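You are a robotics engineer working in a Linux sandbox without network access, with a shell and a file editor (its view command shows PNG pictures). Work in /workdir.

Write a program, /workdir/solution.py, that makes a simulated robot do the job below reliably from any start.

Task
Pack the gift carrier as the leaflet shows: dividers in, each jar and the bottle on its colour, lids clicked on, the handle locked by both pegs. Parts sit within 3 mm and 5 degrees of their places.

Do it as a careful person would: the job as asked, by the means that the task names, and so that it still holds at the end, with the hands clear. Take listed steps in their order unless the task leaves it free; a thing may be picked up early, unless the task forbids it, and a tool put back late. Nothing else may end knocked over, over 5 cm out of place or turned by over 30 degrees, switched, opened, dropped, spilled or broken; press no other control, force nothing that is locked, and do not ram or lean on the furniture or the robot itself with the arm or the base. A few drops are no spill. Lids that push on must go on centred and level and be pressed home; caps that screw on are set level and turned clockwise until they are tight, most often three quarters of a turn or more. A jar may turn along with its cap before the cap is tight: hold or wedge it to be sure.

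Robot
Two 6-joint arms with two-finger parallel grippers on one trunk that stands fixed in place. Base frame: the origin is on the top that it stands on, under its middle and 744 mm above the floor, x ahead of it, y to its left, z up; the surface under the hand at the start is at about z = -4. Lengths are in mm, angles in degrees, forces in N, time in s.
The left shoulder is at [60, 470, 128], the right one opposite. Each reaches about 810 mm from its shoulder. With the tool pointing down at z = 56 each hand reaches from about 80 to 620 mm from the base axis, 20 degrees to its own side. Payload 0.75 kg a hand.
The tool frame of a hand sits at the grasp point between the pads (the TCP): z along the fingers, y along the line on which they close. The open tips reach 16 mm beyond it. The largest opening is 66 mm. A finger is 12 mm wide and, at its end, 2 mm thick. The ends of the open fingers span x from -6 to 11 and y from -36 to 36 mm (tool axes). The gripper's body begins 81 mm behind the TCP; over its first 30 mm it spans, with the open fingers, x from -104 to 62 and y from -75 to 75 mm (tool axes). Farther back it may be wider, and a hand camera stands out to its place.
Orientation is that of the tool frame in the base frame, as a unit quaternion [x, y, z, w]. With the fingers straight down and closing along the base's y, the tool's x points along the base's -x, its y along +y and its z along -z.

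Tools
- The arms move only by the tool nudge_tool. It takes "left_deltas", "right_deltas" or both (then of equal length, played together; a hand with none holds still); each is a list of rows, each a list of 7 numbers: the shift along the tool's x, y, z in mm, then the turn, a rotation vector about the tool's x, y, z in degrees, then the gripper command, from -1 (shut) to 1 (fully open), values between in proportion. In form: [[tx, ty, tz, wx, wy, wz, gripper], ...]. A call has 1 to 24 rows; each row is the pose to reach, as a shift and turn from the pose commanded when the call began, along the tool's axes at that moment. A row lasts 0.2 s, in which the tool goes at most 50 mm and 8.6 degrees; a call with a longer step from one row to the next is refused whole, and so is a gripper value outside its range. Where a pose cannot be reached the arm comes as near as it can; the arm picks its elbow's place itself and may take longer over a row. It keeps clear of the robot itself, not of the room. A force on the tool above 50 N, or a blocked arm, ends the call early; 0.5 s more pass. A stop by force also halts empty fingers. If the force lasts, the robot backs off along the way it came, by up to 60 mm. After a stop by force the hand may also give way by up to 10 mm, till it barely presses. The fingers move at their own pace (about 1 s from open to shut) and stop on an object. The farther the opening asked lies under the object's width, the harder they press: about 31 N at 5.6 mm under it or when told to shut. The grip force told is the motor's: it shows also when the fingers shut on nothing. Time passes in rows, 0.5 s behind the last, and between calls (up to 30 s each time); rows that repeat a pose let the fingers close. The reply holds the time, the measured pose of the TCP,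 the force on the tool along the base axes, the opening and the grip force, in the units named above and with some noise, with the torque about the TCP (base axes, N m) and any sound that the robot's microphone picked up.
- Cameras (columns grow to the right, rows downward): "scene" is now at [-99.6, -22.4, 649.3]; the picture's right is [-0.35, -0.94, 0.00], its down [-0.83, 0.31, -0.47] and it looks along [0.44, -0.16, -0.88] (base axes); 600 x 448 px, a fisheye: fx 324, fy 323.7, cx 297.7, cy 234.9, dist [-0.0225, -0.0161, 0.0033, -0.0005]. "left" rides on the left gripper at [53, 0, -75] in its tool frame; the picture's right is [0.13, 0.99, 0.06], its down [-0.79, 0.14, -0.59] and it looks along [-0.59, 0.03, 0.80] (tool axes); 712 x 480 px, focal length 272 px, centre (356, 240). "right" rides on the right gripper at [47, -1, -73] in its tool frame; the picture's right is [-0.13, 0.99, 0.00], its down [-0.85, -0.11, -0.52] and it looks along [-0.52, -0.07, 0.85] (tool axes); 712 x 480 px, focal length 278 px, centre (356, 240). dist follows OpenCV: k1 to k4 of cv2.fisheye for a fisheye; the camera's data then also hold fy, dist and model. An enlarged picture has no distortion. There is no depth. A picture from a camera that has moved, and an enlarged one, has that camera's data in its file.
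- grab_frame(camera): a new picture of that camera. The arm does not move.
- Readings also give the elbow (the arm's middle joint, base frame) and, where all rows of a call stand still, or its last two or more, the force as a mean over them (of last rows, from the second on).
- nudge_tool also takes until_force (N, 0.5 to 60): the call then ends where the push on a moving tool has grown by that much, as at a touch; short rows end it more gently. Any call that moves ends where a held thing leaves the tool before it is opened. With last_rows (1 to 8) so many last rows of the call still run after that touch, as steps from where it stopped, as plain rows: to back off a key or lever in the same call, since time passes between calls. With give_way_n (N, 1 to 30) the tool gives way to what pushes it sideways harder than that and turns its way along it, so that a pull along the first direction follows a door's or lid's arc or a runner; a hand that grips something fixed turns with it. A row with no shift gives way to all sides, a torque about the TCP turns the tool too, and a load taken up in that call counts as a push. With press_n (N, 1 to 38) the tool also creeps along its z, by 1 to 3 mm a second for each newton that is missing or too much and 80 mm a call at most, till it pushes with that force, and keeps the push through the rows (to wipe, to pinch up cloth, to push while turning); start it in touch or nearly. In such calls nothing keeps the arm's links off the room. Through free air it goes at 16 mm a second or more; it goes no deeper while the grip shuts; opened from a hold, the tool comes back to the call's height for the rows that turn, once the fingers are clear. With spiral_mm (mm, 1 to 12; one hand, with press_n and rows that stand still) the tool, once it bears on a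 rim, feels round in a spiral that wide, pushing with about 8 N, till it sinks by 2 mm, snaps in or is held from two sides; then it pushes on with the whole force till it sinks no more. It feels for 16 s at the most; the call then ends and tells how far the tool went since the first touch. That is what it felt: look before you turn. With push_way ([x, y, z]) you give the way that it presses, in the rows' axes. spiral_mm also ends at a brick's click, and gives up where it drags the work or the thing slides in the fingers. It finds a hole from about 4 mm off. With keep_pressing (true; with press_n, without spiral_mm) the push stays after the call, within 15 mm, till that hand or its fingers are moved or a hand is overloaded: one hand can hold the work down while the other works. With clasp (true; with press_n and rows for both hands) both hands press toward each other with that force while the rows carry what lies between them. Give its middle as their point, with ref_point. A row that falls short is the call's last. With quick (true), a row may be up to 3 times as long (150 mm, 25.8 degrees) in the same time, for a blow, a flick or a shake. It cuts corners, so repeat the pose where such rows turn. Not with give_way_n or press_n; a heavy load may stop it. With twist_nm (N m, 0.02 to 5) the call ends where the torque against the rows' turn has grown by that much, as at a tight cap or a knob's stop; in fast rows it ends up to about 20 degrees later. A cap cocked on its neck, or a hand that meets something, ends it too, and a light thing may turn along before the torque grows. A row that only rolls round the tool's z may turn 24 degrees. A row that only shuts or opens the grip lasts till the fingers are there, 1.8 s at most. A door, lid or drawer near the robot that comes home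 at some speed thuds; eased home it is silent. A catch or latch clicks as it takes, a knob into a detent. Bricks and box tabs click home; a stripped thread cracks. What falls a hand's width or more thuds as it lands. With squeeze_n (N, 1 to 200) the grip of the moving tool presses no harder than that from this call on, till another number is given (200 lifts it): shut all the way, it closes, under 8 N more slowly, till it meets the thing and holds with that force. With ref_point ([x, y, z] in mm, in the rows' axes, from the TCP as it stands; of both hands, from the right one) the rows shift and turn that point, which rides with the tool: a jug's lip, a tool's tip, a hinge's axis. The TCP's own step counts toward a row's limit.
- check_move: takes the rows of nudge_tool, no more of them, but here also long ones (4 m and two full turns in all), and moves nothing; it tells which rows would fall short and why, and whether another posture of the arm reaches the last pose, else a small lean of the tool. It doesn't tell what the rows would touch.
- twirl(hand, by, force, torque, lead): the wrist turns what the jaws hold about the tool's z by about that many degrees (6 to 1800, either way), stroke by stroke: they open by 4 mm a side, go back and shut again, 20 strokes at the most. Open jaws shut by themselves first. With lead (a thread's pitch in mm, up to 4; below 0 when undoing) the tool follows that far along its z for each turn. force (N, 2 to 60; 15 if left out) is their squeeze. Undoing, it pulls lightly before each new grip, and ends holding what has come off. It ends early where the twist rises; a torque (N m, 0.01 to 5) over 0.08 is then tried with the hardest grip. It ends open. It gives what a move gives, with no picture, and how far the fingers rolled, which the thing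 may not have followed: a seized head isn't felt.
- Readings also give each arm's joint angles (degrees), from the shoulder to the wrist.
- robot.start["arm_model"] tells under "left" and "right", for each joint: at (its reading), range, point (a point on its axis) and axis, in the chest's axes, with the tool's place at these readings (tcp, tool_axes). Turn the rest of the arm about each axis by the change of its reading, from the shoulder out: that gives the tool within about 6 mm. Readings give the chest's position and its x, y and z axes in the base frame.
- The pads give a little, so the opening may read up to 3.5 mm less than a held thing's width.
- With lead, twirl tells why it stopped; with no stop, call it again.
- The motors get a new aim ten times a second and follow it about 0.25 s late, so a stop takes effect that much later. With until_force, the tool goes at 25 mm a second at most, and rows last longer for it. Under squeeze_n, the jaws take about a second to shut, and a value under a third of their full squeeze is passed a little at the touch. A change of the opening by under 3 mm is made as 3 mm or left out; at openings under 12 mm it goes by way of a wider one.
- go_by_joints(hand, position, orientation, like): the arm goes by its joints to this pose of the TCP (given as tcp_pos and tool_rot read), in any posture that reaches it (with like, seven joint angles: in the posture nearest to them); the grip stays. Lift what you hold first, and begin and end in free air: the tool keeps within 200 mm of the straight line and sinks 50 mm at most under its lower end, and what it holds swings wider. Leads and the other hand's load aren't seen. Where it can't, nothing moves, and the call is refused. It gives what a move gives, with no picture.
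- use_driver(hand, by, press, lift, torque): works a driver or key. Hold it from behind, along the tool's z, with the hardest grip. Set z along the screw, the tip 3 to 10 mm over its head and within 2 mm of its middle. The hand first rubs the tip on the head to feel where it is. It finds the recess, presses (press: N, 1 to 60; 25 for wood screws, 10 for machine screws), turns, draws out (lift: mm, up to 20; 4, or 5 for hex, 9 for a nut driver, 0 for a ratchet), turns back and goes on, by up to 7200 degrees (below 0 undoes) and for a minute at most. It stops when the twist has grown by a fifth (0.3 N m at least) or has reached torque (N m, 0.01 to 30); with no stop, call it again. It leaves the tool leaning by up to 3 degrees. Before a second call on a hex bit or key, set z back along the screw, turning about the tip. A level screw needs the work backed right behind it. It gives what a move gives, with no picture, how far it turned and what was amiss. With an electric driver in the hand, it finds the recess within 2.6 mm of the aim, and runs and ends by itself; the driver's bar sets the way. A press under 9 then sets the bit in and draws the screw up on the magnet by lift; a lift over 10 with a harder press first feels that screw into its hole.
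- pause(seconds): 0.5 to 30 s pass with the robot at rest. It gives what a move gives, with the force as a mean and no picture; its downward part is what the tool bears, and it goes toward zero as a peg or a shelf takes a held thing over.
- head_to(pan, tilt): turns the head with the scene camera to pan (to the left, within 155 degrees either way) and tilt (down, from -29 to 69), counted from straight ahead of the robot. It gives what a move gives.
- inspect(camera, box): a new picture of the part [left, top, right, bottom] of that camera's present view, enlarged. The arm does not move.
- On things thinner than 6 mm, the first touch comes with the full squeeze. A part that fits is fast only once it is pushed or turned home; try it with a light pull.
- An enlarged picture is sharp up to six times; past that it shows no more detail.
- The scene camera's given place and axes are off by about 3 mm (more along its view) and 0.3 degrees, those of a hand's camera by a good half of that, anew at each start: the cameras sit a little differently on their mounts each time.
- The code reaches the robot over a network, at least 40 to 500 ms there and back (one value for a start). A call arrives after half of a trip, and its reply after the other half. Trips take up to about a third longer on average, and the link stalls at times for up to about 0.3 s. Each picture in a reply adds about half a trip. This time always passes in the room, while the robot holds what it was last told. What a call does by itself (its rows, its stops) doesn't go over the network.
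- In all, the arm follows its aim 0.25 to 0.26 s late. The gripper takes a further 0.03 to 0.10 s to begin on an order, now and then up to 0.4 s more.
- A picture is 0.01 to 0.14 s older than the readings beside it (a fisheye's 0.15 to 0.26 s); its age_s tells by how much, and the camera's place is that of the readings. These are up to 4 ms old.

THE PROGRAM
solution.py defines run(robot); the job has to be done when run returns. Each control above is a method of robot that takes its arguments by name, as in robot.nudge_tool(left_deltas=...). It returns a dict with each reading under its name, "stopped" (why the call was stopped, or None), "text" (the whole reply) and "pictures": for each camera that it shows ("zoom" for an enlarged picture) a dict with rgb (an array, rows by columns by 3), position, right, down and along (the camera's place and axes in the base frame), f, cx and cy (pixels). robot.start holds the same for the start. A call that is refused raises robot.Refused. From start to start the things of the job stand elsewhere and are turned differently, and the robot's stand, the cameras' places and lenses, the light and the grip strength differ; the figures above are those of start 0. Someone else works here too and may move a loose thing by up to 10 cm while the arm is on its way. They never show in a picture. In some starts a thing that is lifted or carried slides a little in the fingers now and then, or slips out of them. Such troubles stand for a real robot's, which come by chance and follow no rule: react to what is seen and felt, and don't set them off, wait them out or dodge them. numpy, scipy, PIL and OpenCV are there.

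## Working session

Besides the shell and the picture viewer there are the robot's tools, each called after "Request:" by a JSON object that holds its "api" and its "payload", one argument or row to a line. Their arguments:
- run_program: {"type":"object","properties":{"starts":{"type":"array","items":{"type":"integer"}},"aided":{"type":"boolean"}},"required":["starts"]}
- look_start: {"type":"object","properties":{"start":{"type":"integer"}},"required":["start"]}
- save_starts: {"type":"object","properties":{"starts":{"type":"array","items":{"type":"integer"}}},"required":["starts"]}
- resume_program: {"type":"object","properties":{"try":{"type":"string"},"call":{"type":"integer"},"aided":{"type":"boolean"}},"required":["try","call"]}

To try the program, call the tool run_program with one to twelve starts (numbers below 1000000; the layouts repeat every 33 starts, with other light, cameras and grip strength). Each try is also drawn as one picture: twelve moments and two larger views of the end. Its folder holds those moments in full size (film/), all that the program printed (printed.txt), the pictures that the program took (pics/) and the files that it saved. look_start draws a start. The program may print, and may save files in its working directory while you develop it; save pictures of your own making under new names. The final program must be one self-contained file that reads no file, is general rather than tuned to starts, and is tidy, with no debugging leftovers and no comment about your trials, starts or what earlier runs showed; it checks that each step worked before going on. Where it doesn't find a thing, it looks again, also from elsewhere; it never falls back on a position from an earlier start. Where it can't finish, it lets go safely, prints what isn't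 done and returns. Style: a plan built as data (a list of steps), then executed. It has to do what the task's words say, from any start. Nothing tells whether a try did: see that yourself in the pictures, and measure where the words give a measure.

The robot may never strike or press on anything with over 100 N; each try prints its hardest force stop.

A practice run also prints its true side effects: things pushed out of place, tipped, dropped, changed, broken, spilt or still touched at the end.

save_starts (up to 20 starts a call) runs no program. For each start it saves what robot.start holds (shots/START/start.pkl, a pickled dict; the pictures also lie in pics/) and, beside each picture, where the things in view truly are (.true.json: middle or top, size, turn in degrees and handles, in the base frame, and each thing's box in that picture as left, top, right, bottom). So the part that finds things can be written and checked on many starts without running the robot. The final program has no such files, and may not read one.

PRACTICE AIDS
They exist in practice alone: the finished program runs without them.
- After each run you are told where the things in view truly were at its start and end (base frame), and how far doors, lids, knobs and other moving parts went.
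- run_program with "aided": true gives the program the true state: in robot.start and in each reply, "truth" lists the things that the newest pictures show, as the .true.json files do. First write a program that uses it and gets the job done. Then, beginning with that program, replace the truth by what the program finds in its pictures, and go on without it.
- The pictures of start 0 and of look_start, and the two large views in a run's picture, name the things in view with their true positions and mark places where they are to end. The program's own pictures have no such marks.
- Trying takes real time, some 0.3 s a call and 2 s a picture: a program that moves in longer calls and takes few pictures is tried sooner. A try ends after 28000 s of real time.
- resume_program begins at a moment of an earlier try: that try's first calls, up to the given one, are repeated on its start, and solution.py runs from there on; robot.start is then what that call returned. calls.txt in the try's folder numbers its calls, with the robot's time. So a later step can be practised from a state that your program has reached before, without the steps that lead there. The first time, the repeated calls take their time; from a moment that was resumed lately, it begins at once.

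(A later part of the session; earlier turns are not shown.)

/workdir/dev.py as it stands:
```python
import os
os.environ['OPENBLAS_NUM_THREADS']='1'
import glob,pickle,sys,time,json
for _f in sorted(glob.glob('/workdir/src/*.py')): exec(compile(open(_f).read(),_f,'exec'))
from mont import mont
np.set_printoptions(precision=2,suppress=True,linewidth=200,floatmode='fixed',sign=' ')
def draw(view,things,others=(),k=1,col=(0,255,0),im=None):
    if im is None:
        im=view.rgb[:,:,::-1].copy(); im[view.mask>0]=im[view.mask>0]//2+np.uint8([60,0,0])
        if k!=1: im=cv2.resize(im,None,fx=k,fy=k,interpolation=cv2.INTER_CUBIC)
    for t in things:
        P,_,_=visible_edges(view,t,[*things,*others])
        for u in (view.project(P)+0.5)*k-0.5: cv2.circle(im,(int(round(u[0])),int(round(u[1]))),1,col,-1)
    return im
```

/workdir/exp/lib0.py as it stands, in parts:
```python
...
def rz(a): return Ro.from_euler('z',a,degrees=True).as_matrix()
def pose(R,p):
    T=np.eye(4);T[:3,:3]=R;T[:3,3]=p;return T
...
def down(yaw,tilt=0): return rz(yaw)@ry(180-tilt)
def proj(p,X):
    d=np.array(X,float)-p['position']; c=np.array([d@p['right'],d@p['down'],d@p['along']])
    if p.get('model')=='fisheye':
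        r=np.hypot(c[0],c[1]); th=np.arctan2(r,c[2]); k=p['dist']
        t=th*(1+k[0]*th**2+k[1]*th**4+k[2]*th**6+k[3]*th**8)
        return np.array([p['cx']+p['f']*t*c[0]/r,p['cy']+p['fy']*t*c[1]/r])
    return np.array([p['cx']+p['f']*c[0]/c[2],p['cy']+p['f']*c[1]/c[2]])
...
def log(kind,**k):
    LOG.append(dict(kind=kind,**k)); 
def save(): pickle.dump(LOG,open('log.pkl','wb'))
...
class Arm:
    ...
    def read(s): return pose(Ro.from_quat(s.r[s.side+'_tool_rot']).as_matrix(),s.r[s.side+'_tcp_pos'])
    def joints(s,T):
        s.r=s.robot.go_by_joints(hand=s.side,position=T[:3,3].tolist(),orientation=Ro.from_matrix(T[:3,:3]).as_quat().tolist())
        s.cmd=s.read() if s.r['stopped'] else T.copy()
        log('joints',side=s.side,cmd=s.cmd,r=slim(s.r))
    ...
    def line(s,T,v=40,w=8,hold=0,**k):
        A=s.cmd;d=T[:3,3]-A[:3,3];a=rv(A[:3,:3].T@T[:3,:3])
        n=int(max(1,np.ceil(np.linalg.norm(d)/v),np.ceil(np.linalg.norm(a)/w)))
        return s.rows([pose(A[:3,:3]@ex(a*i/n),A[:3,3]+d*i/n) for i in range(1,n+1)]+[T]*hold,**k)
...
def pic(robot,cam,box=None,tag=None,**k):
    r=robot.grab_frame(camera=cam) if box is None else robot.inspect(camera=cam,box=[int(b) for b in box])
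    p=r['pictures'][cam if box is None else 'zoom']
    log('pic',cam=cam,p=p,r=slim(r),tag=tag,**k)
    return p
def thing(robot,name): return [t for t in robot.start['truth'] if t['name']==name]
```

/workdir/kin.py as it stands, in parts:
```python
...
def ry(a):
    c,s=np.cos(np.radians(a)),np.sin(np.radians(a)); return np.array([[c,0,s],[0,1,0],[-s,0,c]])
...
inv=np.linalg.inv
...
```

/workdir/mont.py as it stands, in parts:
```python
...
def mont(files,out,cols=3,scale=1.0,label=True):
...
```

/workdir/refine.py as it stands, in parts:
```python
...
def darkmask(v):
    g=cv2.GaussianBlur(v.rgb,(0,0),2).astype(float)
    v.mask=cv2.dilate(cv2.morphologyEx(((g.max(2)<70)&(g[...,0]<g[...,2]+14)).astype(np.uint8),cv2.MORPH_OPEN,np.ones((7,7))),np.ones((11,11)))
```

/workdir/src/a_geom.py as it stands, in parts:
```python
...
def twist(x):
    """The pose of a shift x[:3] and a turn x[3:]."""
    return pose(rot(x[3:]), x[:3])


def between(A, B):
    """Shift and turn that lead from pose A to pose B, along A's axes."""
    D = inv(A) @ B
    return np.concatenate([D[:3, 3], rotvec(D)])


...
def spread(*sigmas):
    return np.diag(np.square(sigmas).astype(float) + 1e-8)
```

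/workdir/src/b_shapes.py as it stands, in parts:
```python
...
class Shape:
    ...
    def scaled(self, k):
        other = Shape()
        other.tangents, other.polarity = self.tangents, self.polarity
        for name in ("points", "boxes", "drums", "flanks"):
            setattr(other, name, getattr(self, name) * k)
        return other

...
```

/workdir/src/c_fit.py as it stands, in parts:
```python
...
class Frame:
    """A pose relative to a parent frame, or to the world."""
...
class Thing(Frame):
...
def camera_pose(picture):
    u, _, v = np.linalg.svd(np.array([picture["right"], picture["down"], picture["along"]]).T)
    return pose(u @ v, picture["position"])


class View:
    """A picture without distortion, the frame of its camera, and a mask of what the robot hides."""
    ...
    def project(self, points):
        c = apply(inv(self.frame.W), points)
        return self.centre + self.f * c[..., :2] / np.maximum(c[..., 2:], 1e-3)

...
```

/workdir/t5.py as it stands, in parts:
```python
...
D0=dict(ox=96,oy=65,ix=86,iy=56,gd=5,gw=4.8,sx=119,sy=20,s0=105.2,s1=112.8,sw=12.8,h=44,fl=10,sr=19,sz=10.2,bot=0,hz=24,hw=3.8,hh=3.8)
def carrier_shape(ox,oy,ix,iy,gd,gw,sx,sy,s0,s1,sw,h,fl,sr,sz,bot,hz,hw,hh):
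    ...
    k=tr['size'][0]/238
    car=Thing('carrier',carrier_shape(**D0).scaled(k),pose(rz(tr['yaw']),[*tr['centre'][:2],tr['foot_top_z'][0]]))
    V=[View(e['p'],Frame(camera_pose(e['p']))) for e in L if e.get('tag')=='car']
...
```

Request:
{"api": "run_program", "payload": {
  "starts": [1,2,3,4,5,6,8,9,10,11,12,13],
  "aided": true
}}

```text
start 1: the program ran to its end; ended at 12 s after 10 calls; force stops 0; side effects: none; picture: runs/006_start1/film.png
truly, at the start (base frame, mm): gift carrier middle [297.0, 101.0, 15.0], turned 87.0 degrees; long divider middle [331.0, 333.0, 14.0], turned 92.0 degrees; short divider middle [292.0, 331.0, 14.0], turned 92.0 degrees; short divider middle [253.0, 329.0, 14.0], turned 92.0 degrees; star anise jar middle [342.0, -157.0, 23.0], turned -91.0 degrees; cinnamon jar middle [397.0, -216.0, 23.0], turned -173.0 degrees; clove jar middle [444.0, -125.0, 23.0], turned -151.0 degrees; cardamom jar middle [429.0, -322.0, 23.0], turned 113.0 degrees; coriander jar middle [370.0, -88.0, 23.0], turned -95.0 degrees; fish sauce bottle middle [321.0, -273.0, 39.0], turned 168.0 degrees; carrying handle middle [444.0, 208.0, 55.0], turned -100.0 degrees; locking peg middle [150.0, 329.0, 1.0], turned 84.0 degrees; locking peg middle [96.0, -224.0, 1.0], turned 13.0 degrees; jar lid middle [180.0, 55.0, 1.0], turned 55.0 degrees; jar lid middle [127.0, -90.0, 1.0], turned -5.0 degrees; jar lid middle [397.0, 421.0, 1.0], turned -98.0 degrees
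truly, at the end (base frame, mm): gift carrier middle [297.0, 101.0, 15.0], turned 87.0 degrees; long divider middle [331.0, 333.0, 14.0], turned 92.0 degrees; short divider middle [292.0, 331.0, 14.0], turned 92.0 degrees; short divider middle [253.0, 329.0, 14.0], turned 92.0 degrees; star anise jar middle [342.0, -157.0, 23.0], turned -91.0 degrees; cinnamon jar middle [397.0, -216.0, 23.0], turned -173.0 degrees; clove jar middle [444.0, -125.0, 23.0], turned -151.0 degrees; cardamom jar middle [429.0, -322.0, 23.0], turned 113.0 degrees; coriander jar middle [370.0, -88.0, 23.0], turned -95.0 degrees; fish sauce bottle middle [321.0, -273.0, 39.0], turned 168.0 degrees; carrying handle middle [444.0, 208.0, 55.0], turned -100.0 degrees; locking peg middle [150.0, 329.0, 1.0], turned 84.0 degrees; locking peg middle [96.0, -224.0, 1.0], turned 13.0 degrees; jar lid middle [180.0, 55.0, 1.0], turned 55.0 degrees; jar lid middle [127.0, -90.0, 1.0], turned -5.0 degrees; jar lid middle [397.0, 421.0, 1.0], turned -98.0 degrees

start 2: the program ran to its end; ended at 5 s after 10 calls; force stops 0; side effects: none; picture: runs/006_start2/film.png
truly, at the start (base frame, mm): gift carrier middle [204.0, -13.0, 20.0], turned -90.0 degrees; long divider middle [230.0, 261.0, 18.0], turned 80.0 degrees; short divider middle [188.0, 268.0, 18.0], turned 80.0 degrees; short divider middle [120.0, 284.0, 14.0], turned 81.0 degrees; star anise jar middle [327.0, -330.0, 29.0], turned -99.0 degrees; cinnamon jar middle [220.0, -179.0, 29.0], turned -167.0 degrees; clove jar middle [171.0, -360.0, 29.0], turned -109.0 degrees; cardamom jar middle [300.0, -260.0, 29.0], turned -100.0 degrees; coriander jar middle [238.0, -250.0, 29.0], turned 45.0 degrees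; fish sauce bottle middle [297.0, -191.0, 46.0], turned -114.0 degrees; carrying handle middle [349.0, 116.0, 63.0], turned -95.0 degrees; locking peg middle [8.0, -148.0, 5.0], turned -156.0 degrees; locking peg middle [287.0, 309.0, 5.0], turned 84.0 degrees; jar lid middle [0.0, 343.0, 4.0], turned 117.0 degrees; jar lid middle [75.0, -238.0, 4.0], turned -100.0 degrees; jar lid middle [-74.0, -262.0, 4.0], turned -176.0 degrees
truly, at the end (base frame, mm): gift carrier middle [204.0, -13.0, 20.0], turned -90.0 degrees; long divider middle [230.0, 261.0, 18.0], turned 80.0 degrees; short divider middle [188.0, 268.0, 18.0], turned 80.0 degrees; short divider middle [120.0, 284.0, 14.0], turned 81.0 degrees; star anise jar middle [327.0, -330.0, 29.0], turned -99.0 degrees; cinnamon jar middle [220.0, -179.0, 29.0], turned -167.0 degrees; clove jar middle [171.0, -360.0, 29.0], turned -109.0 degrees; cardamom jar middle [300.0, -260.0, 29.0], turned -100.0 degrees; coriander jar middle [238.0, -250.0, 29.0], turned 45.0 degrees; fish sauce bottle middle [297.0, -191.0, 46.0], turned -114.0 degrees; carrying handle middle [349.0, 116.0, 63.0], turned -95.0 degrees; locking peg middle [8.0, -148.0, 5.0], turned -156.0 degrees; locking peg middle [287.0, 309.0, 5.0], turned 84.0 degrees; jar lid middle [0.0, 343.0, 4.0], turned 117.0 degrees; jar lid middle [75.0, -238.0, 4.0], turned -100.0 degrees; jar lid middle [-74.0, -262.0, 4.0], turned -176.0 degrees

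start 3: the program ran to its end; ended at 7 s after 10 calls; force stops 0; side effects: none; picture: runs/006_start3/film.png
truly, at the start (base frame, mm): gift carrier middle [219.0, 52.0, 18.0], turned -99.0 degrees; long divider middle [219.0, 261.0, 17.0], turned 71.0 degrees; short divider middle [184.0, 273.0, 17.0], turned 71.0 degrees; short divider middle [149.0, 285.0, 17.0], turned 71.0 degrees; star anise jar middle [232.0, -289.0, 26.0], turned 19.0 degrees; cinnamon jar middle [413.0, -235.0, 26.0], turned -88.0 degrees; cardamom jar middle [404.0, -305.0, 26.0], turned -67.0 degrees; clove jar middle [270.0, -183.0, 26.0], turned -109.0 degrees; coriander jar middle [358.0, -133.0, 26.0], turned 169.0 degrees; fish sauce bottle middle [365.0, -395.0, 41.0], turned 129.0 degrees; carrying handle middle [406.0, 67.0, 56.0], turned -103.0 degrees; locking peg middle [96.0, -189.0, 5.0], turned -65.0 degrees; jar lid middle [173.0, -135.0, 5.0], turned 90.0 degrees; jar lid middle [315.0, 293.0, 5.0], turned -123.0 degrees; jar lid middle [64.0, -233.0, 5.0], turned 69.0 degrees; jar lid middle [391.0, -76.0, 5.0], turned 69.0 degrees
truly, at the end (base frame, mm): gift carrier middle [219.0, 52.0, 18.0], turned -99.0 degrees; long divider middle [219.0, 261.0, 17.0], turned 71.0 degrees; short divider middle [184.0, 273.0, 17.0], turned 71.0 degrees; short divider middle [149.0, 285.0, 17.0], turned 71.0 degrees; star anise jar middle [232.0, -289.0, 26.0], turned 19.0 degrees; cinnamon jar middle [413.0, -235.0, 26.0], turned -88.0 degrees; cardamom jar middle [404.0, -305.0, 26.0], turned -67.0 degrees; clove jar middle [270.0, -183.0, 26.0], turned -109.0 degrees; coriander jar middle [358.0, -133.0, 26.0], turned 169.0 degrees; fish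 sauce bottle middle [365.0, -395.0, 41.0], turned 129.0 degrees; carrying handle middle [406.0, 67.0, 56.0], turned -103.0 degrees; locking peg middle [96.0, -189.0, 5.0], turned -65.0 degrees; locking peg middle [458.0, -15.0, 5.0], turned 89.0 degrees; jar lid middle [173.0, -135.0, 5.0], turned 90.0 degrees; jar lid middle [315.0, 293.0, 5.0], turned -123.0 degrees; jar lid middle [64.0, -233.0, 5.0], turned 69.0 degrees

start 4: the program ran to its end; ended at 8 s after 10 calls; force stops 0; side effects: none; picture: runs/006_start4/film.png
truly, at the start (base frame, mm): gift carrier middle [291.0, 27.0, 18.0], turned -92.0 degrees; long divider middle [236.0, 257.0, 17.0], turned 108.0 degrees; short divider middle [198.0, 245.0, 17.0], turned 108.0 degrees; short divider middle [160.0, 232.0, 17.0], turned 108.0 degrees; star anise jar middle [387.0, -262.0, 27.0], turned 162.0 degrees; cinnamon jar middle [363.0, -155.0, 27.0], turned -86.0 degrees; clove jar middle [444.0, -361.0, 27.0], turned -59.0 degrees; cardamom jar middle [449.0, -186.0, 27.0], turned 42.0 degrees; coriander jar middle [271.0, -283.0, 27.0], turned -94.0 degrees; fish sauce bottle middle [212.0, -359.0, 43.0], turned -12.0 degrees; carrying handle middle [396.0, 200.0, 59.0], turned -83.0 degrees; locking peg middle [443.0, -76.0, 4.0], turned 61.0 degrees; locking peg middle [192.0, -188.0, 4.0], turned 102.0 degrees; jar lid middle [112.0, -66.0, 3.0], turned -55.0 degrees; jar lid middle [472.0, 386.0, 3.0], turned -91.0 degrees; jar lid middle [83.0, -296.0, 3.0], turned 173.0 degrees
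truly, at the end (base frame, mm): gift carrier middle [291.0, 27.0, 18.0], turned -92.0 degrees; long divider middle [236.0, 257.0, 17.0], turned 108.0 degrees; short divider middle [198.0, 245.0, 17.0], turned 108.0 degrees; short divider middle [160.0, 232.0, 17.0], turned 108.0 degrees; star anise jar middle [387.0, -262.0, 27.0], turned 162.0 degrees; cinnamon jar middle [363.0, -155.0, 27.0], turned -86.0 degrees; clove jar middle [444.0, -361.0, 27.0], turned -59.0 degrees; cardamom jar middle [449.0, -186.0, 27.0], turned 42.0 degrees; coriander jar middle [271.0, -283.0, 27.0], turned -94.0 degrees; fish sauce bottle middle [212.0, -359.0, 43.0], turned -12.0 degrees; carrying handle middle [396.0, 200.0, 59.0], turned -83.0 degrees; locking peg middle [443.0, -76.0, 4.0], turned 61.0 degrees; locking peg middle [192.0, -188.0, 4.0], turned 102.0 degrees; jar lid middle [112.0, -66.0, 3.0], turned -55.0 degrees; jar lid middle [472.0, 386.0, 3.0], turned -91.0 degrees; jar lid middle [83.0, -296.0, 3.0], turned 173.0 degrees

start 5: the program ran to its end; ended at 12 s after 10 calls; force stops 0; side effects: none; picture: runs/006_start5/film.png
truly, at the start (base frame, mm): gift carrier middle [271.0, 44.0, 15.0], turned -87.0 degrees; long divider middle [311.0, 274.0, 14.0], turned 93.0 degrees; short divider middle [269.0, 272.0, 14.0], turned 93.0 degrees; short divider middle [228.0, 270.0, 14.0], turned 93.0 degrees; star anise jar middle [321.0, -198.0, 24.0], turned -74.0 degrees; cinnamon jar middle [410.0, -105.0, 24.0], turned -74.0 degrees; clove jar middle [319.0, -358.0, 24.0], turned 88.0 degrees; cardamom jar middle [464.0, -207.0, 24.0], turned -114.0 degrees; coriander jar middle [305.0, -125.0, 24.0], turned 22.0 degrees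; fish sauce bottle middle [476.0, -316.0, 41.0], turned -32.0 degrees; carrying handle middle [377.0, 231.0, 58.0], turned -92.0 degrees; locking peg middle [208.0, -170.0, 0.0], turned 130.0 degrees; locking peg middle [216.0, -294.0, 0.0], turned 111.0 degrees; jar lid middle [111.0, 326.0, 0.0], turned 5.0 degrees; jar lid middle [237.0, -236.0, 0.0], turned 62.0 degrees; jar lid middle [186.0, 381.0, 0.0], turned -71.0 degrees
truly, at the end (base frame, mm): gift carrier middle [271.0, 44.0, 15.0], turned -87.0 degrees; long divider middle [311.0, 274.0, 14.0], turned 93.0 degrees; short divider middle [269.0, 272.0, 14.0], turned 93.0 degrees; short divider middle [228.0, 270.0, 14.0], turned 93.0 degrees; star anise jar middle [321.0, -198.0, 24.0], turned -74.0 degrees; cinnamon jar middle [410.0, -105.0, 24.0], turned -74.0 degrees; clove jar middle [319.0, -358.0, 24.0], turned 88.0 degrees; cardamom jar middle [464.0, -207.0, 24.0], turned -114.0 degrees; coriander jar middle [305.0, -125.0, 24.0], turned 22.0 degrees; fish sauce bottle middle [476.0, -316.0, 41.0], turned -32.0 degrees; carrying handle middle [377.0, 231.0, 58.0], turned -92.0 degrees; locking peg middle [208.0, -170.0, 0.0], turned 130.0 degrees; locking peg middle [216.0, -294.0, 0.0], turned 111.0 degrees; jar lid middle [111.0, 326.0, 0.0], turned 5.0 degrees; jar lid middle [237.0, -236.0, 0.0], turned 62.0 degrees; jar lid middle [186.0, 381.0, 0.0], turned -71.0 degrees

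start 6: the program ran to its end; ended at 5 s after 10 calls; force stops 0; side effects: none; picture: runs/006_start6/film.png
truly, at the start (base frame, mm): gift carrier middle [183.0, 8.0, 15.0], turned -97.0 degrees; long divider middle [119.0, 263.0, 14.0], turned 80.0 degrees; short divider middle [82.0, 270.0, 14.0], turned 80.0 degrees; short divider middle [46.0, 277.0, 14.0], turned 80.0 degrees; star anise jar middle [206.0, -184.0, 24.0], turned -91.0 degrees; cinnamon jar middle [169.0, -250.0, 24.0], turned -155.0 degrees; cardamom jar middle [327.0, -386.0, 24.0], turned -111.0 degrees; clove jar middle [294.0, -168.0, 24.0], turned -101.0 degrees; coriander jar middle [207.0, -382.0, 24.0], turned 81.0 degrees; fish sauce bottle middle [371.0, -298.0, 38.0], turned 175.0 degrees; carrying handle middle [365.0, 138.0, 53.0], turned -81.0 degrees; locking peg middle [292.0, -18.0, 2.0], turned -63.0 degrees; locking peg middle [137.0, -139.0, 2.0], turned 112.0 degrees; jar lid middle [24.0, -153.0, 2.0], turned -102.0 degrees; jar lid middle [221.0, 384.0, 2.0], turned 23.0 degrees; jar lid middle [23.0, -272.0, 2.0], turned -73.0 degrees
truly, at the end (base frame, mm): gift carrier middle [183.0, 8.0, 15.0], turned -97.0 degrees; long divider middle [119.0, 263.0, 14.0], turned 80.0 degrees; short divider middle [82.0, 270.0, 14.0], turned 80.0 degrees; short divider middle [46.0, 277.0, 14.0], turned 80.0 degrees; star anise jar middle [206.0, -184.0, 24.0], turned -91.0 degrees; cinnamon jar middle [169.0, -250.0, 24.0], turned -155.0 degrees; cardamom jar middle [327.0, -386.0, 24.0], turned -111.0 degrees; clove jar middle [294.0, -168.0, 24.0], turned -101.0 degrees; coriander jar middle [207.0, -382.0, 24.0], turned 81.0 degrees; fish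 sauce bottle middle [371.0, -298.0, 38.0], turned 175.0 degrees; carrying handle middle [365.0, 138.0, 53.0], turned -81.0 degrees; locking peg middle [292.0, -18.0, 2.0], turned -63.0 degrees; locking peg middle [137.0, -139.0, 2.0], turned 112.0 degrees; jar lid middle [24.0, -153.0, 2.0], turned -102.0 degrees; jar lid middle [221.0, 384.0, 2.0], turned 23.0 degrees; jar lid middle [23.0, -272.0, 2.0], turned -73.0 degrees

start 8: the program ran to its end; ended at 7 s after 10 calls; force stops 0; side effects: none; picture: runs/006_start8/film.png
truly, at the start (base frame, mm): gift carrier middle [326.0, 40.0, 20.0], turned -96.0 degrees; long divider middle [365.0, 280.0, 19.0], turned 83.0 degrees; short divider middle [325.0, 285.0, 19.0], turned 83.0 degrees; short divider middle [284.0, 290.0, 19.0], turned 83.0 degrees; star anise jar middle [402.0, -291.0, 30.0], turned -113.0 degrees; cinnamon jar middle [265.0, -323.0, 30.0], turned -89.0 degrees; cardamom jar middle [378.0, -205.0, 30.0], turned -88.0 degrees; clove jar middle [325.0, -141.0, 30.0], turned -160.0 degrees; coriander jar middle [488.0, -257.0, 30.0], turned -90.0 degrees; fish sauce bottle middle [306.0, -237.0, 46.0], turned 7.0 degrees; carrying handle middle [432.0, 155.0, 62.0], turned -83.0 degrees; locking peg middle [135.0, -82.0, 6.0], turned 154.0 degrees; locking peg middle [433.0, -74.0, 6.0], turned -156.0 degrees; jar lid middle [258.0, 384.0, 6.0], turned -100.0 degrees; jar lid middle [241.0, -155.0, 6.0], turned -75.0 degrees; jar lid middle [104.0, -171.0, 6.0], turned -135.0 degrees
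truly, at the end (base frame, mm): gift carrier middle [326.0, 40.0, 20.0], turned -96.0 degrees; long divider middle [365.0, 280.0, 19.0], turned 83.0 degrees; short divider middle [325.0, 285.0, 19.0], turned 83.0 degrees; short divider middle [284.0, 290.0, 19.0], turned 83.0 degrees; star anise jar middle [402.0, -291.0, 30.0], turned -113.0 degrees; cinnamon jar middle [265.0, -323.0, 30.0], turned -89.0 degrees; cardamom jar middle [378.0, -205.0, 30.0], turned -88.0 degrees; clove jar middle [325.0, -141.0, 30.0], turned -160.0 degrees; coriander jar middle [488.0, -257.0, 30.0], turned -90.0 degrees; fish sauce bottle middle [306.0, -237.0, 46.0], turned 7.0 degrees; carrying handle middle [432.0, 155.0, 62.0], turned -83.0 degrees; locking peg middle [135.0, -82.0, 6.0], turned 154.0 degrees; locking peg middle [433.0, -74.0, 6.0], turned -156.0 degrees; jar lid middle [258.0, 384.0, 6.0], turned -100.0 degrees; jar lid middle [241.0, -155.0, 6.0], turned -75.0 degrees; jar lid middle [104.0, -171.0, 6.0], turned -135.0 degrees

start 9: the program ran to its end; ended at 6 s after 10 calls; force stops 0; side effects: none; picture: runs/006_start9/film.png
truly, at the start (base frame, mm): gift carrier middle [273.0, 31.0, 16.0], turned -85.0 degrees; long divider middle [339.0, 266.0, 15.0], turned 79.0 degrees; short divider middle [300.0, 274.0, 15.0], turned 79.0 degrees; short divider middle [261.0, 281.0, 15.0], turned 79.0 degrees; star anise jar middle [448.0, -347.0, 25.0], turned -86.0 degrees; cinnamon jar middle [175.0, -246.0, 25.0], turned 16.0 degrees; clove jar middle [295.0, -179.0, 25.0], turned 9.0 degrees; cardamom jar middle [312.0, -297.0, 25.0], turned -93.0 degrees; coriander jar middle [426.0, -223.0, 25.0], turned -153.0 degrees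; fish sauce bottle middle [353.0, -251.0, 41.0], turned 22.0 degrees; carrying handle middle [424.0, 153.0, 57.0], turned -100.0 degrees; locking peg middle [195.0, 415.0, 2.0], turned 21.0 degrees; locking peg middle [240.0, -195.0, 2.0], turned 17.0 degrees; jar lid middle [142.0, -165.0, 1.0], turned 58.0 degrees; jar lid middle [502.0, 304.0, 1.0], turned -93.0 degrees; jar lid middle [172.0, -345.0, 1.0], turned -69.0 degrees
truly, at the end (base frame, mm): gift carrier middle [273.0, 31.0, 16.0], turned -85.0 degrees; long divider middle [339.0, 266.0, 15.0], turned 79.0 degrees; short divider middle [300.0, 274.0, 15.0], turned 79.0 degrees; short divider middle [261.0, 281.0, 15.0], turned 79.0 degrees; star anise jar middle [448.0, -347.0, 25.0], turned -86.0 degrees; cinnamon jar middle [175.0, -246.0, 25.0], turned 16.0 degrees; clove jar middle [295.0, -179.0, 25.0], turned 9.0 degrees; cardamom jar middle [312.0, -297.0, 25.0], turned -93.0 degrees; coriander jar middle [426.0, -223.0, 25.0], turned -153.0 degrees; fish sauce bottle middle [353.0, -251.0, 41.0], turned 22.0 degrees; carrying handle middle [424.0, 153.0, 57.0], turned -100.0 degrees; locking peg middle [195.0, 415.0, 2.0], turned 21.0 degrees; locking peg middle [240.0, -195.0, 2.0], turned 17.0 degrees; jar lid middle [142.0, -165.0, 1.0], turned 58.0 degrees; jar lid middle [502.0, 304.0, 1.0], turned -93.0 degrees; jar lid middle [172.0, -345.0, 1.0], turned -69.0 degrees

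start 10: the program ran to its end; ended at 6 s after 10 calls; force stops 0; side effects: none; picture: runs/006_start10/film.png
truly, at the start (base frame, mm): gift carrier middle [271.0, 23.0, 12.0], turned -94.0 degrees; long divider middle [330.0, 243.0, 11.0], turned 114.0 degrees; short divider middle [294.0, 227.0, 11.0], turned 114.0 degrees; short divider middle [258.0, 211.0, 11.0], turned 114.0 degrees; star anise jar middle [333.0, -141.0, 21.0], turned -103.0 degrees; cinnamon jar middle [331.0, -214.0, 21.0], turned 177.0 degrees; clove jar middle [310.0, -327.0, 21.0], turned 112.0 degrees; cardamom jar middle [229.0, -329.0, 21.0], turned 30.0 degrees; coriander jar middle [406.0, -355.0, 21.0], turned -35.0 degrees; fish sauce bottle middle [458.0, -255.0, 36.0], turned -63.0 degrees; carrying handle middle [417.0, 158.0, 52.0], turned -95.0 degrees; locking peg middle [241.0, 404.0, -2.0], turned 159.0 degrees; locking peg middle [151.0, -248.0, -2.0], turned -121.0 degrees; jar lid middle [115.0, -108.0, -2.0], turned -64.0 degrees; jar lid middle [204.0, 457.0, -2.0], turned -49.0 degrees; jar lid middle [188.0, -466.0, -2.0], turned -120.0 degrees
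truly, at the end (base frame, mm): gift carrier middle [271.0, 23.0, 12.0], turned -94.0 degrees; long divider middle [330.0, 243.0, 11.0], turned 114.0 degrees; short divider middle [294.0, 227.0, 11.0], turned 114.0 degrees; short divider middle [258.0, 211.0, 11.0], turned 114.0 degrees; star anise jar middle [333.0, -141.0, 21.0], turned -103.0 degrees; cinnamon jar middle [331.0, -214.0, 21.0], turned 177.0 degrees; clove jar middle [310.0, -327.0, 21.0], turned 112.0 degrees; cardamom jar middle [229.0, -329.0, 21.0], turned 30.0 degrees; coriander jar middle [406.0, -355.0, 21.0], turned -35.0 degrees; fish sauce bottle middle [458.0, -255.0, 36.0], turned -63.0 degrees; carrying handle middle [417.0, 158.0, 52.0], turned -95.0 degrees; locking peg middle [241.0, 404.0, -2.0], turned 159.0 degrees; locking peg middle [151.0, -248.0, -2.0], turned -121.0 degrees; jar lid middle [115.0, -108.0, -2.0], turned -64.0 degrees; jar lid middle [204.0, 457.0, -2.0], turned -49.0 degrees; jar lid middle [188.0, -466.0, -2.0], turned -120.0 degrees

start 11: the program ran to its end; ended at 7 s after 10 calls; force stops 0; side effects: none; picture: runs/006_start11/film.png
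truly, at the start (base frame, mm): gift carrier middle [286.0, 71.0, 11.0], turned -104.0 degrees; long divider middle [374.0, 271.0, 10.0], turned 73.0 degrees; short divider middle [338.0, 282.0, 10.0], turned 73.0 degrees; short divider middle [302.0, 293.0, 10.0], turned 73.0 degrees; star anise jar middle [361.0, -352.0, 19.0], turned -158.0 degrees; cinnamon jar middle [390.0, -231.0, 19.0], turned 120.0 degrees; clove jar middle [320.0, -217.0, 19.0], turned -68.0 degrees; cardamom jar middle [206.0, -345.0, 19.0], turned 170.0 degrees; coriander jar middle [326.0, -118.0, 19.0], turned 110.0 degrees; fish sauce bottle middle [410.0, -147.0, 34.0], turned 71.0 degrees; carrying handle middle [440.0, 203.0, 49.0], turned -104.0 degrees; locking peg middle [200.0, 297.0, -2.0], turned -30.0 degrees; locking peg middle [361.0, 387.0, -2.0], turned -135.0 degrees; jar lid middle [178.0, -102.0, -3.0], turned -76.0 degrees; jar lid middle [145.0, -176.0, -3.0], turned -169.0 degrees; jar lid middle [65.0, -214.0, -3.0], turned -62.0 degrees
truly, at the end (base frame, mm): gift carrier middle [286.0, 71.0, 11.0], turned -104.0 degrees; long divider middle [374.0, 271.0, 10.0], turned 73.0 degrees; short divider middle [338.0, 282.0, 10.0], turned 73.0 degrees; short divider middle [302.0, 293.0, 10.0], turned 73.0 degrees; star anise jar middle [361.0, -352.0, 19.0], turned -158.0 degrees; cinnamon jar middle [390.0, -231.0, 19.0], turned 120.0 degrees; clove jar middle [320.0, -217.0, 19.0], turned -68.0 degrees; cardamom jar middle [206.0, -345.0, 19.0], turned 170.0 degrees; coriander jar middle [326.0, -118.0, 19.0], turned 110.0 degrees; fish sauce bottle middle [410.0, -147.0, 34.0], turned 71.0 degrees; carrying handle middle [440.0, 203.0, 49.0], turned -104.0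 degrees; locking peg middle [200.0, 297.0, -2.0], turned -30.0 degrees; locking peg middle [361.0, 387.0, -2.0], turned -135.0 degrees; jar lid middle [178.0, -102.0, -3.0], turned -76.0 degrees; jar lid middle [145.0, -176.0, -3.0], turned -169.0 degrees; jar lid middle [65.0, -214.0, -3.0], turned -62.0 degrees

start 12: the program ran to its end; ended at 6 s after 10 calls; force stops 0; side effects: none; picture: runs/006_start12/film.png
truly, at the start (base frame, mm): gift carrier middle [304.0, -9.0, 23.0], turned -89.0 degrees; long divider middle [182.0, 182.0, 22.0], turned 69.0 degrees; short divider middle [141.0, 198.0, 22.0], turned 69.0 degrees; short divider middle [101.0, 213.0, 22.0], turned 69.0 degrees; star anise jar middle [472.0, -194.0, 33.0], turned -92.0 degrees; cinnamon jar middle [406.0, -410.0, 33.0], turned -29.0 degrees; cardamom jar middle [320.0, -379.0, 33.0], turned 103.0 degrees; clove jar middle [324.0, -186.0, 33.0], turned -5.0 degrees; coriander jar middle [401.0, -191.0, 33.0], turned -89.0 degrees; fish sauce bottle middle [308.0, -308.0, 50.0], turned -46.0 degrees; carrying handle middle [481.0, 159.0, 67.0], turned -101.0 degrees; locking peg middle [323.0, 200.0, 8.0], turned -137.0 degrees; locking peg middle [147.0, -325.0, 8.0], turned 169.0 degrees; jar lid middle [136.0, -188.0, 8.0], turned 37.0 degrees; jar lid middle [190.0, -266.0, 8.0], turned -78.0 degrees; jar lid middle [206.0, 438.0, 8.0], turned -176.0 degrees
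truly, at the end (base frame, mm): gift carrier middle [304.0, -9.0, 23.0], turned -89.0 degrees; long divider middle [182.0, 182.0, 22.0], turned 69.0 degrees; short divider middle [141.0, 198.0, 22.0], turned 69.0 degrees; short divider middle [101.0, 213.0, 22.0], turned 69.0 degrees; star anise jar middle [472.0, -194.0, 33.0], turned -92.0 degrees; cinnamon jar middle [406.0, -410.0, 33.0], turned -29.0 degrees; cardamom jar middle [320.0, -379.0, 33.0], turned 103.0 degrees; clove jar middle [324.0, -186.0, 33.0], turned -5.0 degrees; coriander jar middle [401.0, -191.0, 33.0], turned -89.0 degrees; fish sauce bottle middle [308.0, -308.0, 50.0], turned -46.0 degrees; carrying handle middle [481.0, 159.0, 67.0], turned -101.0 degrees; locking peg middle [323.0, 200.0, 8.0], turned -137.0 degrees; locking peg middle [147.0, -325.0, 8.0], turned 169.0 degrees; jar lid middle [136.0, -188.0, 8.0], turned 37.0 degrees; jar lid middle [190.0, -266.0, 8.0], turned -78.0 degrees; jar lid middle [206.0, 438.0, 8.0], turned -176.0 degrees

start 13: the program ran to its end; ended at 8 s after 10 calls; force stops 0; side effects: none; picture: runs/006_start13/film.png
truly, at the start (base frame, mm): gift carrier middle [264.0, 17.0, 19.0], turned 96.0 degrees; long divider middle [342.0, 277.0, 18.0], turned 75.0 degrees; short divider middle [304.0, 287.0, 18.0], turned 75.0 degrees; short divider middle [265.0, 297.0, 18.0], turned 75.0 degrees; star anise jar middle [378.0, -193.0, 27.0], turned -102.0 degrees; cinnamon jar middle [275.0, -354.0, 27.0], turned -42.0 degrees; cardamom jar middle [291.0, -155.0, 27.0], turned 140.0 degrees; clove jar middle [484.0, -167.0, 27.0], turned 39.0 degrees; coriander jar middle [461.0, -262.0, 27.0], turned -146.0 degrees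; fish sauce bottle middle [355.0, -408.0, 43.0], turned -146.0 degrees; carrying handle middle [384.0, 208.0, 59.0], turned -101.0 degrees; locking peg middle [284.0, 416.0, 5.0], turned 148.0 degrees; locking peg middle [163.0, 389.0, 5.0], turned -3.0 degrees; jar lid middle [94.0, -36.0, 4.0], turned 42.0 degrees; jar lid middle [209.0, -211.0, 4.0], turned -64.0 degrees; jar lid middle [199.0, -287.0, 4.0], turned -37.0 degrees
truly, at the end (base frame, mm): gift carrier middle [264.0, 17.0, 19.0], turned 96.0 degrees; long divider middle [342.0, 277.0, 18.0], turned 75.0 degrees; short divider middle [304.0, 287.0, 18.0], turned 75.0 degrees; short divider middle [265.0, 297.0, 18.0], turned 75.0 degrees; star anise jar middle [378.0, -193.0, 27.0], turned -102.0 degrees; cinnamon jar middle [275.0, -354.0, 27.0], turned -42.0 degrees; cardamom jar middle [291.0, -155.0, 27.0], turned 140.0 degrees; clove jar middle [484.0, -167.0, 27.0], turned 39.0 degrees; coriander jar middle [461.0, -262.0, 27.0], turned -146.0 degrees; fish sauce bottle middle [355.0, -408.0, 43.0], turned -146.0 degrees; carrying handle middle [384.0, 208.0, 59.0], turned -101.0 degrees; locking peg middle [284.0, 416.0, 5.0], turned 148.0 degrees; locking peg middle [163.0, 389.0, 5.0], turned -3.0 degrees; jar lid middle [94.0, -36.0, 4.0], turned 42.0 degrees; jar lid middle [209.0, -211.0, 4.0], turned -64.0 degrees; jar lid middle [199.0, -287.0, 4.0], turned -37.0 degrees
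```

```bash
cd /workdir; cat > exp/e3.py <<'E'
def run(robot):
    A={s:Arm(robot,s) for s in('left','right')}
    park={'left':pose(down(0),[330,440,280]),'right':pose(down(0),[330,-500,280])}
    for s in A: A[s].joints(park[s])
    c=np.array(thing(robot,'gift carrier')[0]['centre'])
    robot.head_to(pan=0,tilt=64)
    S=pic(robot,'scene',tag='fish')
    for X,h,tag in[(c,60,'car'),([200,245,17],45,'div'),([396,200,60],55,'handle'),([250,-320,30],40,'jar'),([192,-188,0],26,'peg'),([112,-66,0],26,'lid'),([400,-190,30],40,'jar')]:
        u=proj(S,X);pic(robot,'scene',[u[0]-h,u[1]-h,u[0]+h,u[1]+h],tag=tag)
    def look(a,yaw,tilt,p,tag,at=(),h=70):
        s=a.side;a.line(pose(down(yaw,tilt),p),hold=2)
        P=pic(robot,s,tag=tag,q=a.r[s+'_joint angles'],read=a.read(),gap=a.r[s+'_finger_gap'])
        for X in at:
            u=np.clip(proj(P,X),[1.5*h,h],[712-1.5*h,480-h])
            pic(robot,s,[u[0]-1.48*h,u[1]-h,u[0]+1.48*h,u[1]+h],tag=tag+'_z',q=a.r[s+'_joint angles'],read=a.read(),gap=a.r[s+'_finger_gap'])
    a=A['right']
    look(a,60,0,[200,-200,170],'kin');look(a,110,15,[330,-60,150],'kin');look(a,20,0,[230,-30,130],'kin');look(a,70,30,[240,-60,130],'kin')
    for g in(0.4,-0.2,-0.75,-1,1):
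        a.grip=g;a.line(a.cmd,hold=5);look(a,70,30,[240,-60,130],'finger',[[240,-60,125]],90)
    look(a,88,35,[285,-125,120],'kin');look(a,75,30,[275,-125,72],'sock',[[287,-92,25]])
    look(a,75,30,[275,-125,130],'kin')
    look(a,0,20,[160,-200,130],'jar');look(a,-20,25,[150,-200,60],'jar',[[192,-188,4],[271,-283,27]],55)
    look(a,-50,25,[150,-230,70],'jar',[[212,-359,45],[271,-283,27]],70)
    look(a,-20,0,[190,-190,130],'peg');look(a,12,0,[190,-190,55],'peg',[[192,-188,4]],50)
    look(a,60,0,[190,-190,130],'peg');look(a,30,0,[271,-283,120],'jar',[[271,-283,40]],70)
    look(a,100,10,[150,-130,120],'lid');look(a,110,20,[140,-120,55],'lid',[[112,-66,3]],55);look(a,110,20,[140,-140,180],'lid')
    robot.head_to(pan=-25,tilt=35)
    S=pic(robot,'scene',tag='fish')
    p=np.array([300,-200,300.]);v=p-S['position'];v/=np.linalg.norm(v)
    z=np.array([0.3,0.6,-0.75]);z-=v*(v@z);z/=np.linalg.norm(z)
    R=np.array([-v,np.cross(z,-v),z]).T
    for roll,g in((0,1),(90,1),(-90,-1),(0,-1)):
        a.grip=g;a.line(pose(R@rz(roll),p),hold=5)
        u=proj(S,p-z*85);h=85
        pic(robot,'scene',[u[0]-h,u[1]-h,u[0]+h,u[1]+h],tag='grip',read=a.read())
    a.grip=1;a.line(park['right'])
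    a=A['left']
    look(a,-60,0,[230,190,190],'kin');look(a,-110,15,[300,90,170],'kin');look(a,-20,0,[230,60,150],'kin');look(a,-70,30,[240,70,130],'kin')
    look(a,18,10,[250,160,110],'handle');look(a,18,0,[396,200,190],'handle');look(a,-60,0,[370,300,190],'handle');look(a,-83,0,[370,380,190],'handle');look(a,-83,20,[370,370,80],'handle',[[383,310,25]],55)
    look(a,-83,0,[370,380,190],'handle')
    look(a,-72,-10,[220,260,120],'div',[[200,245,17]],130);look(a,18,-5,[236,235,90],'div',[[236,257,17]],150);look(a,18,0,[170,180,80],'div',[[180,235,17]],130)
    look(a,0,0,[330,250,220],'div')
    a.line(park['left'])
    save()
E
cat exp/lib0.py exp/e3.py > solution.py
```

```text
(no output)
```

Request:
{"api": "run_program", "payload": {
  "starts": [4],
  "aided": true
}}

```text
start 4: the program ran to its end; ended at 158 s after 119 calls; force stops 0; side effects: none; picture: runs/007_start4/film.png
truly, at the start (base frame, mm): gift carrier middle [291.0, 27.0, 18.0], turned -92.0 degrees; long divider middle [236.0, 257.0, 17.0], turned 108.0 degrees; short divider middle [198.0, 245.0, 17.0], turned 108.0 degrees; short divider middle [160.0, 232.0, 17.0], turned 108.0 degrees; star anise jar middle [387.0, -262.0, 27.0], turned 162.0 degrees; cinnamon jar middle [363.0, -155.0, 27.0], turned -86.0 degrees; clove jar middle [444.0, -361.0, 27.0], turned -59.0 degrees; cardamom jar middle [449.0, -186.0, 27.0], turned 42.0 degrees; coriander jar middle [271.0, -283.0, 27.0], turned -94.0 degrees; fish sauce bottle middle [212.0, -359.0, 43.0], turned -12.0 degrees; carrying handle middle [396.0, 200.0, 59.0], turned -83.0 degrees; locking peg middle [443.0, -76.0, 4.0], turned 61.0 degrees; locking peg middle [192.0, -188.0, 4.0], turned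 102.0 degrees; jar lid middle [112.0, -66.0, 3.0], turned -55.0 degrees; jar lid middle [472.0, 386.0, 3.0], turned -91.0 degrees; jar lid middle [83.0, -296.0, 3.0], turned 173.0 degrees
truly, at the end (base frame, mm): gift carrier middle [291.0, 27.0, 18.0], turned -92.0 degrees; long divider middle [236.0, 257.0, 17.0], turned 108.0 degrees; short divider middle [198.0, 245.0, 17.0], turned 108.0 degrees; short divider middle [160.0, 232.0, 17.0], turned 108.0 degrees; star anise jar middle [387.0, -262.0, 27.0], turned 162.0 degrees; cinnamon jar middle [363.0, -155.0, 27.0], turned -86.0 degrees; clove jar middle [444.0, -361.0, 27.0], turned -59.0 degrees; cardamom jar middle [449.0, -186.0, 27.0], turned 42.0 degrees; coriander jar middle [271.0, -283.0, 27.0], turned -94.0 degrees; fish sauce bottle middle [212.0, -359.0, 43.0], turned -12.0 degrees; carrying handle middle [396.0, 200.0, 59.0], turned -83.0 degrees; locking peg middle [443.0, -76.0, 4.0], turned 61.0 degrees; locking peg middle [192.0, -188.0, 4.0], turned 102.0 degrees; jar lid middle [112.0, -66.0, 3.0], turned -55.0 degrees; jar lid middle [472.0, 386.0, 3.0], turned -91.0 degrees; jar lid middle [83.0, -296.0, 3.0], turned 173.0 degrees
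```

```bash
cd /workdir; cat > src/d_kin.py <<'E'
# ---------------------------------------------------------------- the arms' kinematics

SIDES = {"left": 1, "right": -1}
UPPER, CRANK, FORE, HAND = 300.0, 60.0, 300.0, 199.7


def shoulder(side):
    return np.array([60.0, 470.0 * SIDES[side], 128.0])


def linkage(side, q):
    """Tool pose, and a point on each joint's axis and its direction."""
    waist = rz(q[0])
    upper = waist @ ry(q[1])
    fore = upper @ ry(q[2]) @ rz(q[3])
    hand = fore @ ry(q[4]) @ rz(q[5])
    base = shoulder(side)
    elbow = base + upper @ [CRANK, 0, UPPER]
    wrist = elbow + FORE * fore[:, 2]
    return (pose(hand, wrist + HAND * hand[:, 2]), np.array([base, base, elbow, wrist, wrist, wrist]),
            np.array([EZ, waist[:, 1], waist[:, 1], fore[:, 2], fore[:, 1], hand[:, 2]]))


def forward(side, q):
    return linkage(side, q)[0]


def inverse(side, T):
    """Joint angles, elbow up, for one tool pose or many."""
    w = T[..., :3, 3] - HAND * T[..., :3, 2] - shoulder(side)
    a, d, bend = np.hypot(CRANK, UPPER), norm(w, axis=-1), np.arctan2(CRANK, UPPER)
    q0 = np.arctan2(w[..., 1], w[..., 0])
    q1 = (np.arctan2(np.hypot(w[..., 0], w[..., 1]), w[..., 2]) - bend
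          - np.arccos(np.clip((a * a + d * d - FORE ** 2) / (2 * a * d), -1, 1)))
    q2 = np.pi + bend - np.arccos(np.clip((a * a + FORE ** 2 - d * d) / (2 * a * FORE), -1, 1))
    y = np.stack([-np.sin(q0), np.cos(q0), 0 * q0], -1)
    z = np.stack([np.cos(q0) * np.sin(q1 + q2), np.sin(q0) * np.sin(q1 + q2), np.cos(q1 + q2)], -1)
    M = np.stack([np.cross(y, z), y, z], -2) @ T[..., :3, :3]
    return np.stack([q0, q1, q2, np.arctan2(M[..., 1, 2], M[..., 0, 2]),
                     np.arccos(np.clip(M[..., 2, 2], -1, 1)), np.arctan2(M[..., 2, 1], -M[..., 2, 0])], -1) / RAD


def jacobian(side, q):
    """Shift and turn of the tool, along the base's axes, for one degree of each joint."""
    T, points, axes = linkage(side, q)
    return np.vstack([np.cross(axes, T[:3, 3] - points).T * RAD, axes.T])


def gravity(side, q):
    """Rough torque of the arm's own weight on each joint (N m)."""
    _, points, axes = linkage(side, q)
    torque = np.zeros(6)
    for weight, centre, joints in ((8, (points[1] + points[2]) / 2, 2), (7, (points[2] + points[3]) / 2, 3),
                                   (9, points[3] + 80 * axes[5], 6)):
        torque[:joints] += 1e-3 * weight * (np.cross(EZ, centre - points) * axes).sum(1)[:joints]
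    return torque


def true_joints(side, q, errors):
    """Where the joints are when they read q: errors holds offsets, give under load and gains."""
    return q + errors[:6] + errors[6:12] * gravity(side, q) + errors[12:18] * (q - [0, 15, 85, 0, 80, 0]) / 90


E
cat > devcal.py <<'E'
from refine import *
from t5 import carrier_shape,D0
from scipy.optimize import least_squares
D0.update(gw=4.75,s0=105,s1=112.6,sr=18.8,sz=10.35,hz=28.7,hw=4,hh=4)
CS=carrier_shape(**D0)
def calib(L,gain=0.2,verbose=True):
    tr=[t for t in L[0]['r']['truth'] if t['name']=='gift carrier'][0];k=tr['size'][0]/238
    car=Thing('carrier',CS.scaled(k),pose(rz(tr['yaw']),[*tr['centre'][:2],tr['foot_top_z'][0]]))
    obs=[];C={}
    for s in SIDES:
        Cs=[inv(e['read'])@camera_pose(e['p']) for e in L if e['kind']=='pic' and e['cam']==s]
        C[s]=Cs[0]@twist(np.mean([between(Cs[0],c) for c in Cs],0))
    for e in L:
        if e.get('tag') in('kin','sock'):
            s=e['cam'];v=View(e['p'],Frame(camera_pose(e['p'])));darkmask(v)
            q=inverse(s,v.frame.T@inv(C[s]))
            fit([v],[car],{v.frame:spread(8,8,8,3,3,3)});c,sh=fit([v],[car],{v.frame:spread(3,3,3,1,1,1)})
            if sh[car][0]>0.8: obs.append((s,q,inv(car.T)@v.frame.T,inv(np.linalg.cholesky(c[v.frame]+spread(.15,.15,.15,.04,.04,.04)))))
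    pri=np.array([1,1,1,1,.002]+2*([.7,.7,.7,2,2,2]+[0,.05,.15,.3,.3,0]+[gain]*6+[2,2,2,.2,.2,.2]))
    def tool(x,s,q): return forward(s,true_joints(s,q,x[5:].reshape(2,-1)[int(s=='right')]))
    def mount(x,s): return twist(x[5:].reshape(2,-1)[int(s=='right')][18:])@C[s]
    def res(u,raw=False):
        x=u*pri;out=[]
        for s,q,rel,Wt in obs:
            r=between(car.T@pose(rz(x[3]),x[:3])@pose(rel[:3,:3],rel[:3,3]*(1+x[4])),tool(x,s,q)@mount(x,s));out.append(r if raw else Wt@r)
        return np.array(out) if raw else np.concatenate(out+[u])
    u=least_squares(res,0*pri,method='lm').x;x=u*pri
    if verbose: print(len(obs),x[:5],'\n',x[5:].reshape(2,-1),'\n',res(u,True).std(0))
    car.T=car.T@pose(rz(x[3]),x[:3])
    cam=Frame(np.eye(4))
    for e in L:
        if e['kind']=='pic':
            s=e['cam']
            if s=='scene': e['v']=View(e['p'],Frame(camera_pose(e['p']),cam))
            else: e['v']=View(e['p'],Frame(mount(x,s),Frame(tool(x,s,inverse(s,camera_pose(e['p'])@inv(C[s]))))))
            if e.get('tag')=='grip': e['tool']=tool(x,'right',inverse('right',e['read']))
    fit([e['v'] for e in L if e.get('tag')=='car'],[car],{cam:spread(5,5,5,.3,.3,.3)})
    return car
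def pv(v,T,ur,vr,res=0.2,grid=10,gamma=1):
    us=np.arange(ur[0],ur[1],res);vs=np.arange(vr[1],vr[0],-res)
    X=T[:3,3]+us[None,:,None]*T[:3,0]+vs[:,None,None]*T[:3,1]
    uv=v.project(X).astype(np.float32)
    o=cv2.remap(v.rgb,uv[...,0],uv[...,1],cv2.INTER_CUBIC)[:,:,::-1]
    o=np.ascontiguousarray((255*(o/255)**gamma).astype(np.uint8))
    for u in np.arange(np.ceil(ur[0]/grid)*grid,ur[1],grid):
        cv2.putText(o,'%d'%u,(int((u-ur[0])/res)-8,10),0,0.35,(255,255,255))
        for w in np.arange(np.ceil(vr[0]/grid)*grid,vr[1],grid): cv2.drawMarker(o,(int(round((u-ur[0])/res)),int(round((vr[1]-w)/res))),(255,255,0),0,4)
    for w in np.arange(np.ceil(vr[0]/grid)*grid,vr[1],grid): cv2.putText(o,'%d'%w,(0,int((vr[1]-w)/res)+4),0,0.35,(255,255,255))
    return o
E
cat > t7.py <<'E'
from devcal import *
for g in (0.001,0.5): calib(pickle.load(open('runs/005_start7/log.pkl','rb')),g)
L=pickle.load(open('runs/007_start4/log.pkl','rb'))
car=calib(L)
P=[e for e in L if e['kind']=='pic']
print([(i,e['tag']) for i,e in enumerate(P)])
pickle.dump(([dict(tag=e['tag'],p=e['p'],W=e['v'].frame.W,C=e['v'].frame.T,tool=e.get('tool'),gap=e.get('gap'),cam=e['cam']) for e in P],car.T),open('tmp/close.pkl','wb'))
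G=[e for e in P if e['tag']=='grip']
ims=[pv(e['v'],e['tool']@pose(np.array([a,-EZ,np.cross(a,-EZ)]).T),(-125,125),(-25,215),0.35,20,0.5) for e,a in zip(G,[EY,EX,EX,EY])]
mont(ims,'tmp/m.png',2)
E
python3 t7.py
```

```text
52 [-1.59  5.93  1.38  0.17 -0.00] 
 [[ 0.36 -0.56 -0.15 -0.43 -1.25 -1.80  0.00  0.02  0.11  0.00 -0.15  0.00  0.00  0.00 -0.00  0.00  0.00  0.00  1.66  1.04 -0.10  0.00  0.28 -0.02]
 [ 0.31 -0.52 -0.63  0.43 -2.02  1.16  0.00  0.04  0.10  0.32 -0.06  0.00  0.00  0.00 -0.00 -0.00  0.00  0.00 -1.11  0.49  1.47 -0.08  0.09  0.01]] 
 [ 0.48  0.60  0.33  0.12  0.11  0.05]
52 [-1.05  5.75  0.78  0.12 -0.00] 
 [[ 0.47 -0.47 -0.26 -0.43 -1.26 -1.79  0.00  0.02  0.12  0.01 -0.13  0.00  0.21  0.01  0.05  0.05 -0.03  0.02  1.57  1.02  0.17  0.00  0.28 -0.02]
 [ 0.17 -0.52 -0.21  0.45 -2.13  1.17  0.00  0.02  0.04  0.12 -0.03  0.00  0.17 -0.05 -0.27 -0.29 -0.17  0.04 -1.10  0.57  1.89 -0.07  0.08  0.01]] 
 [ 0.47  0.59  0.33  0.12  0.10  0.05]
11 [-0.70  2.09  0.17  0.59  0.00] 
 [[ 0.37  0.06 -0.01 -0.24  0.06  0.60  0.00  0.00  0.02 -0.04  0.03  0.00 -0.10 -0.01  0.03 -0.00 -0.01 -0.05  0.97  0.09  1.84 -0.13  0.12  0.01]
 [ 0.33 -0.52  0.51  0.67 -2.13  2.10  0.00  0.02 -0.13  0.13 -0.02  0.00 -0.02  0.06 -0.03  0.06  0.00 -0.02 -1.29 -1.85  2.30  0.07  0.16  0.02]] 
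 [ 0.24  0.45  0.24  0.10  0.07  0.05]
[(0, 'fish'), (1, 'car'), (2, 'div'), (3, 'handle'), (4, 'jar'), (5, 'peg'), (6, 'lid'), (7, 'jar'), (8, 'kin'), (9, 'kin'), (10, 'kin'), (11, 'kin'), (12, 'finger'), (13, 'finger_z'), (14, 'finger'), (15, 'finger_z'), (16, 'finger'), (17, 'finger_z'), (18, 'finger'), (19, 'finger_z'), (20, 'finger'), (21, 'finger_z'), (22, 'kin'), (23, 'sock'), (24, 'sock_z'), (25, 'kin'), (26, 'jar'), (27, 'jar'), (28, 'jar_z'), (29, 'jar_z'), (30, 'jar'), (31, 'jar_z'), (32, 'jar_z'), (33, 'peg'), (34, 'peg'), (35, 'peg_z'), (36, 'peg'), (37, 'jar'), (38, 'jar_z'), (39, 'lid'), (40, 'lid'), (41, 'lid_z'), (42, 'lid'), (43, 'fish'), (44, 'grip'), (45, 'grip'), (46, 'grip'), (47, 'grip'), (48, 'kin'), (49, 'kin'), (50, 'kin'), (51, 'kin'), (52, 'handle'), (53, 'handle'), (54, 'handle'), (55, 'handle'), (56, 'handle'), (57, 'handle_z'), (58, 'handle'), (59, 'div'), (60, 'div_z'), (61, 'div'), (62, 'div_z'), (63, 'div'), (64, 'div_z'), (65, 'div')]
```

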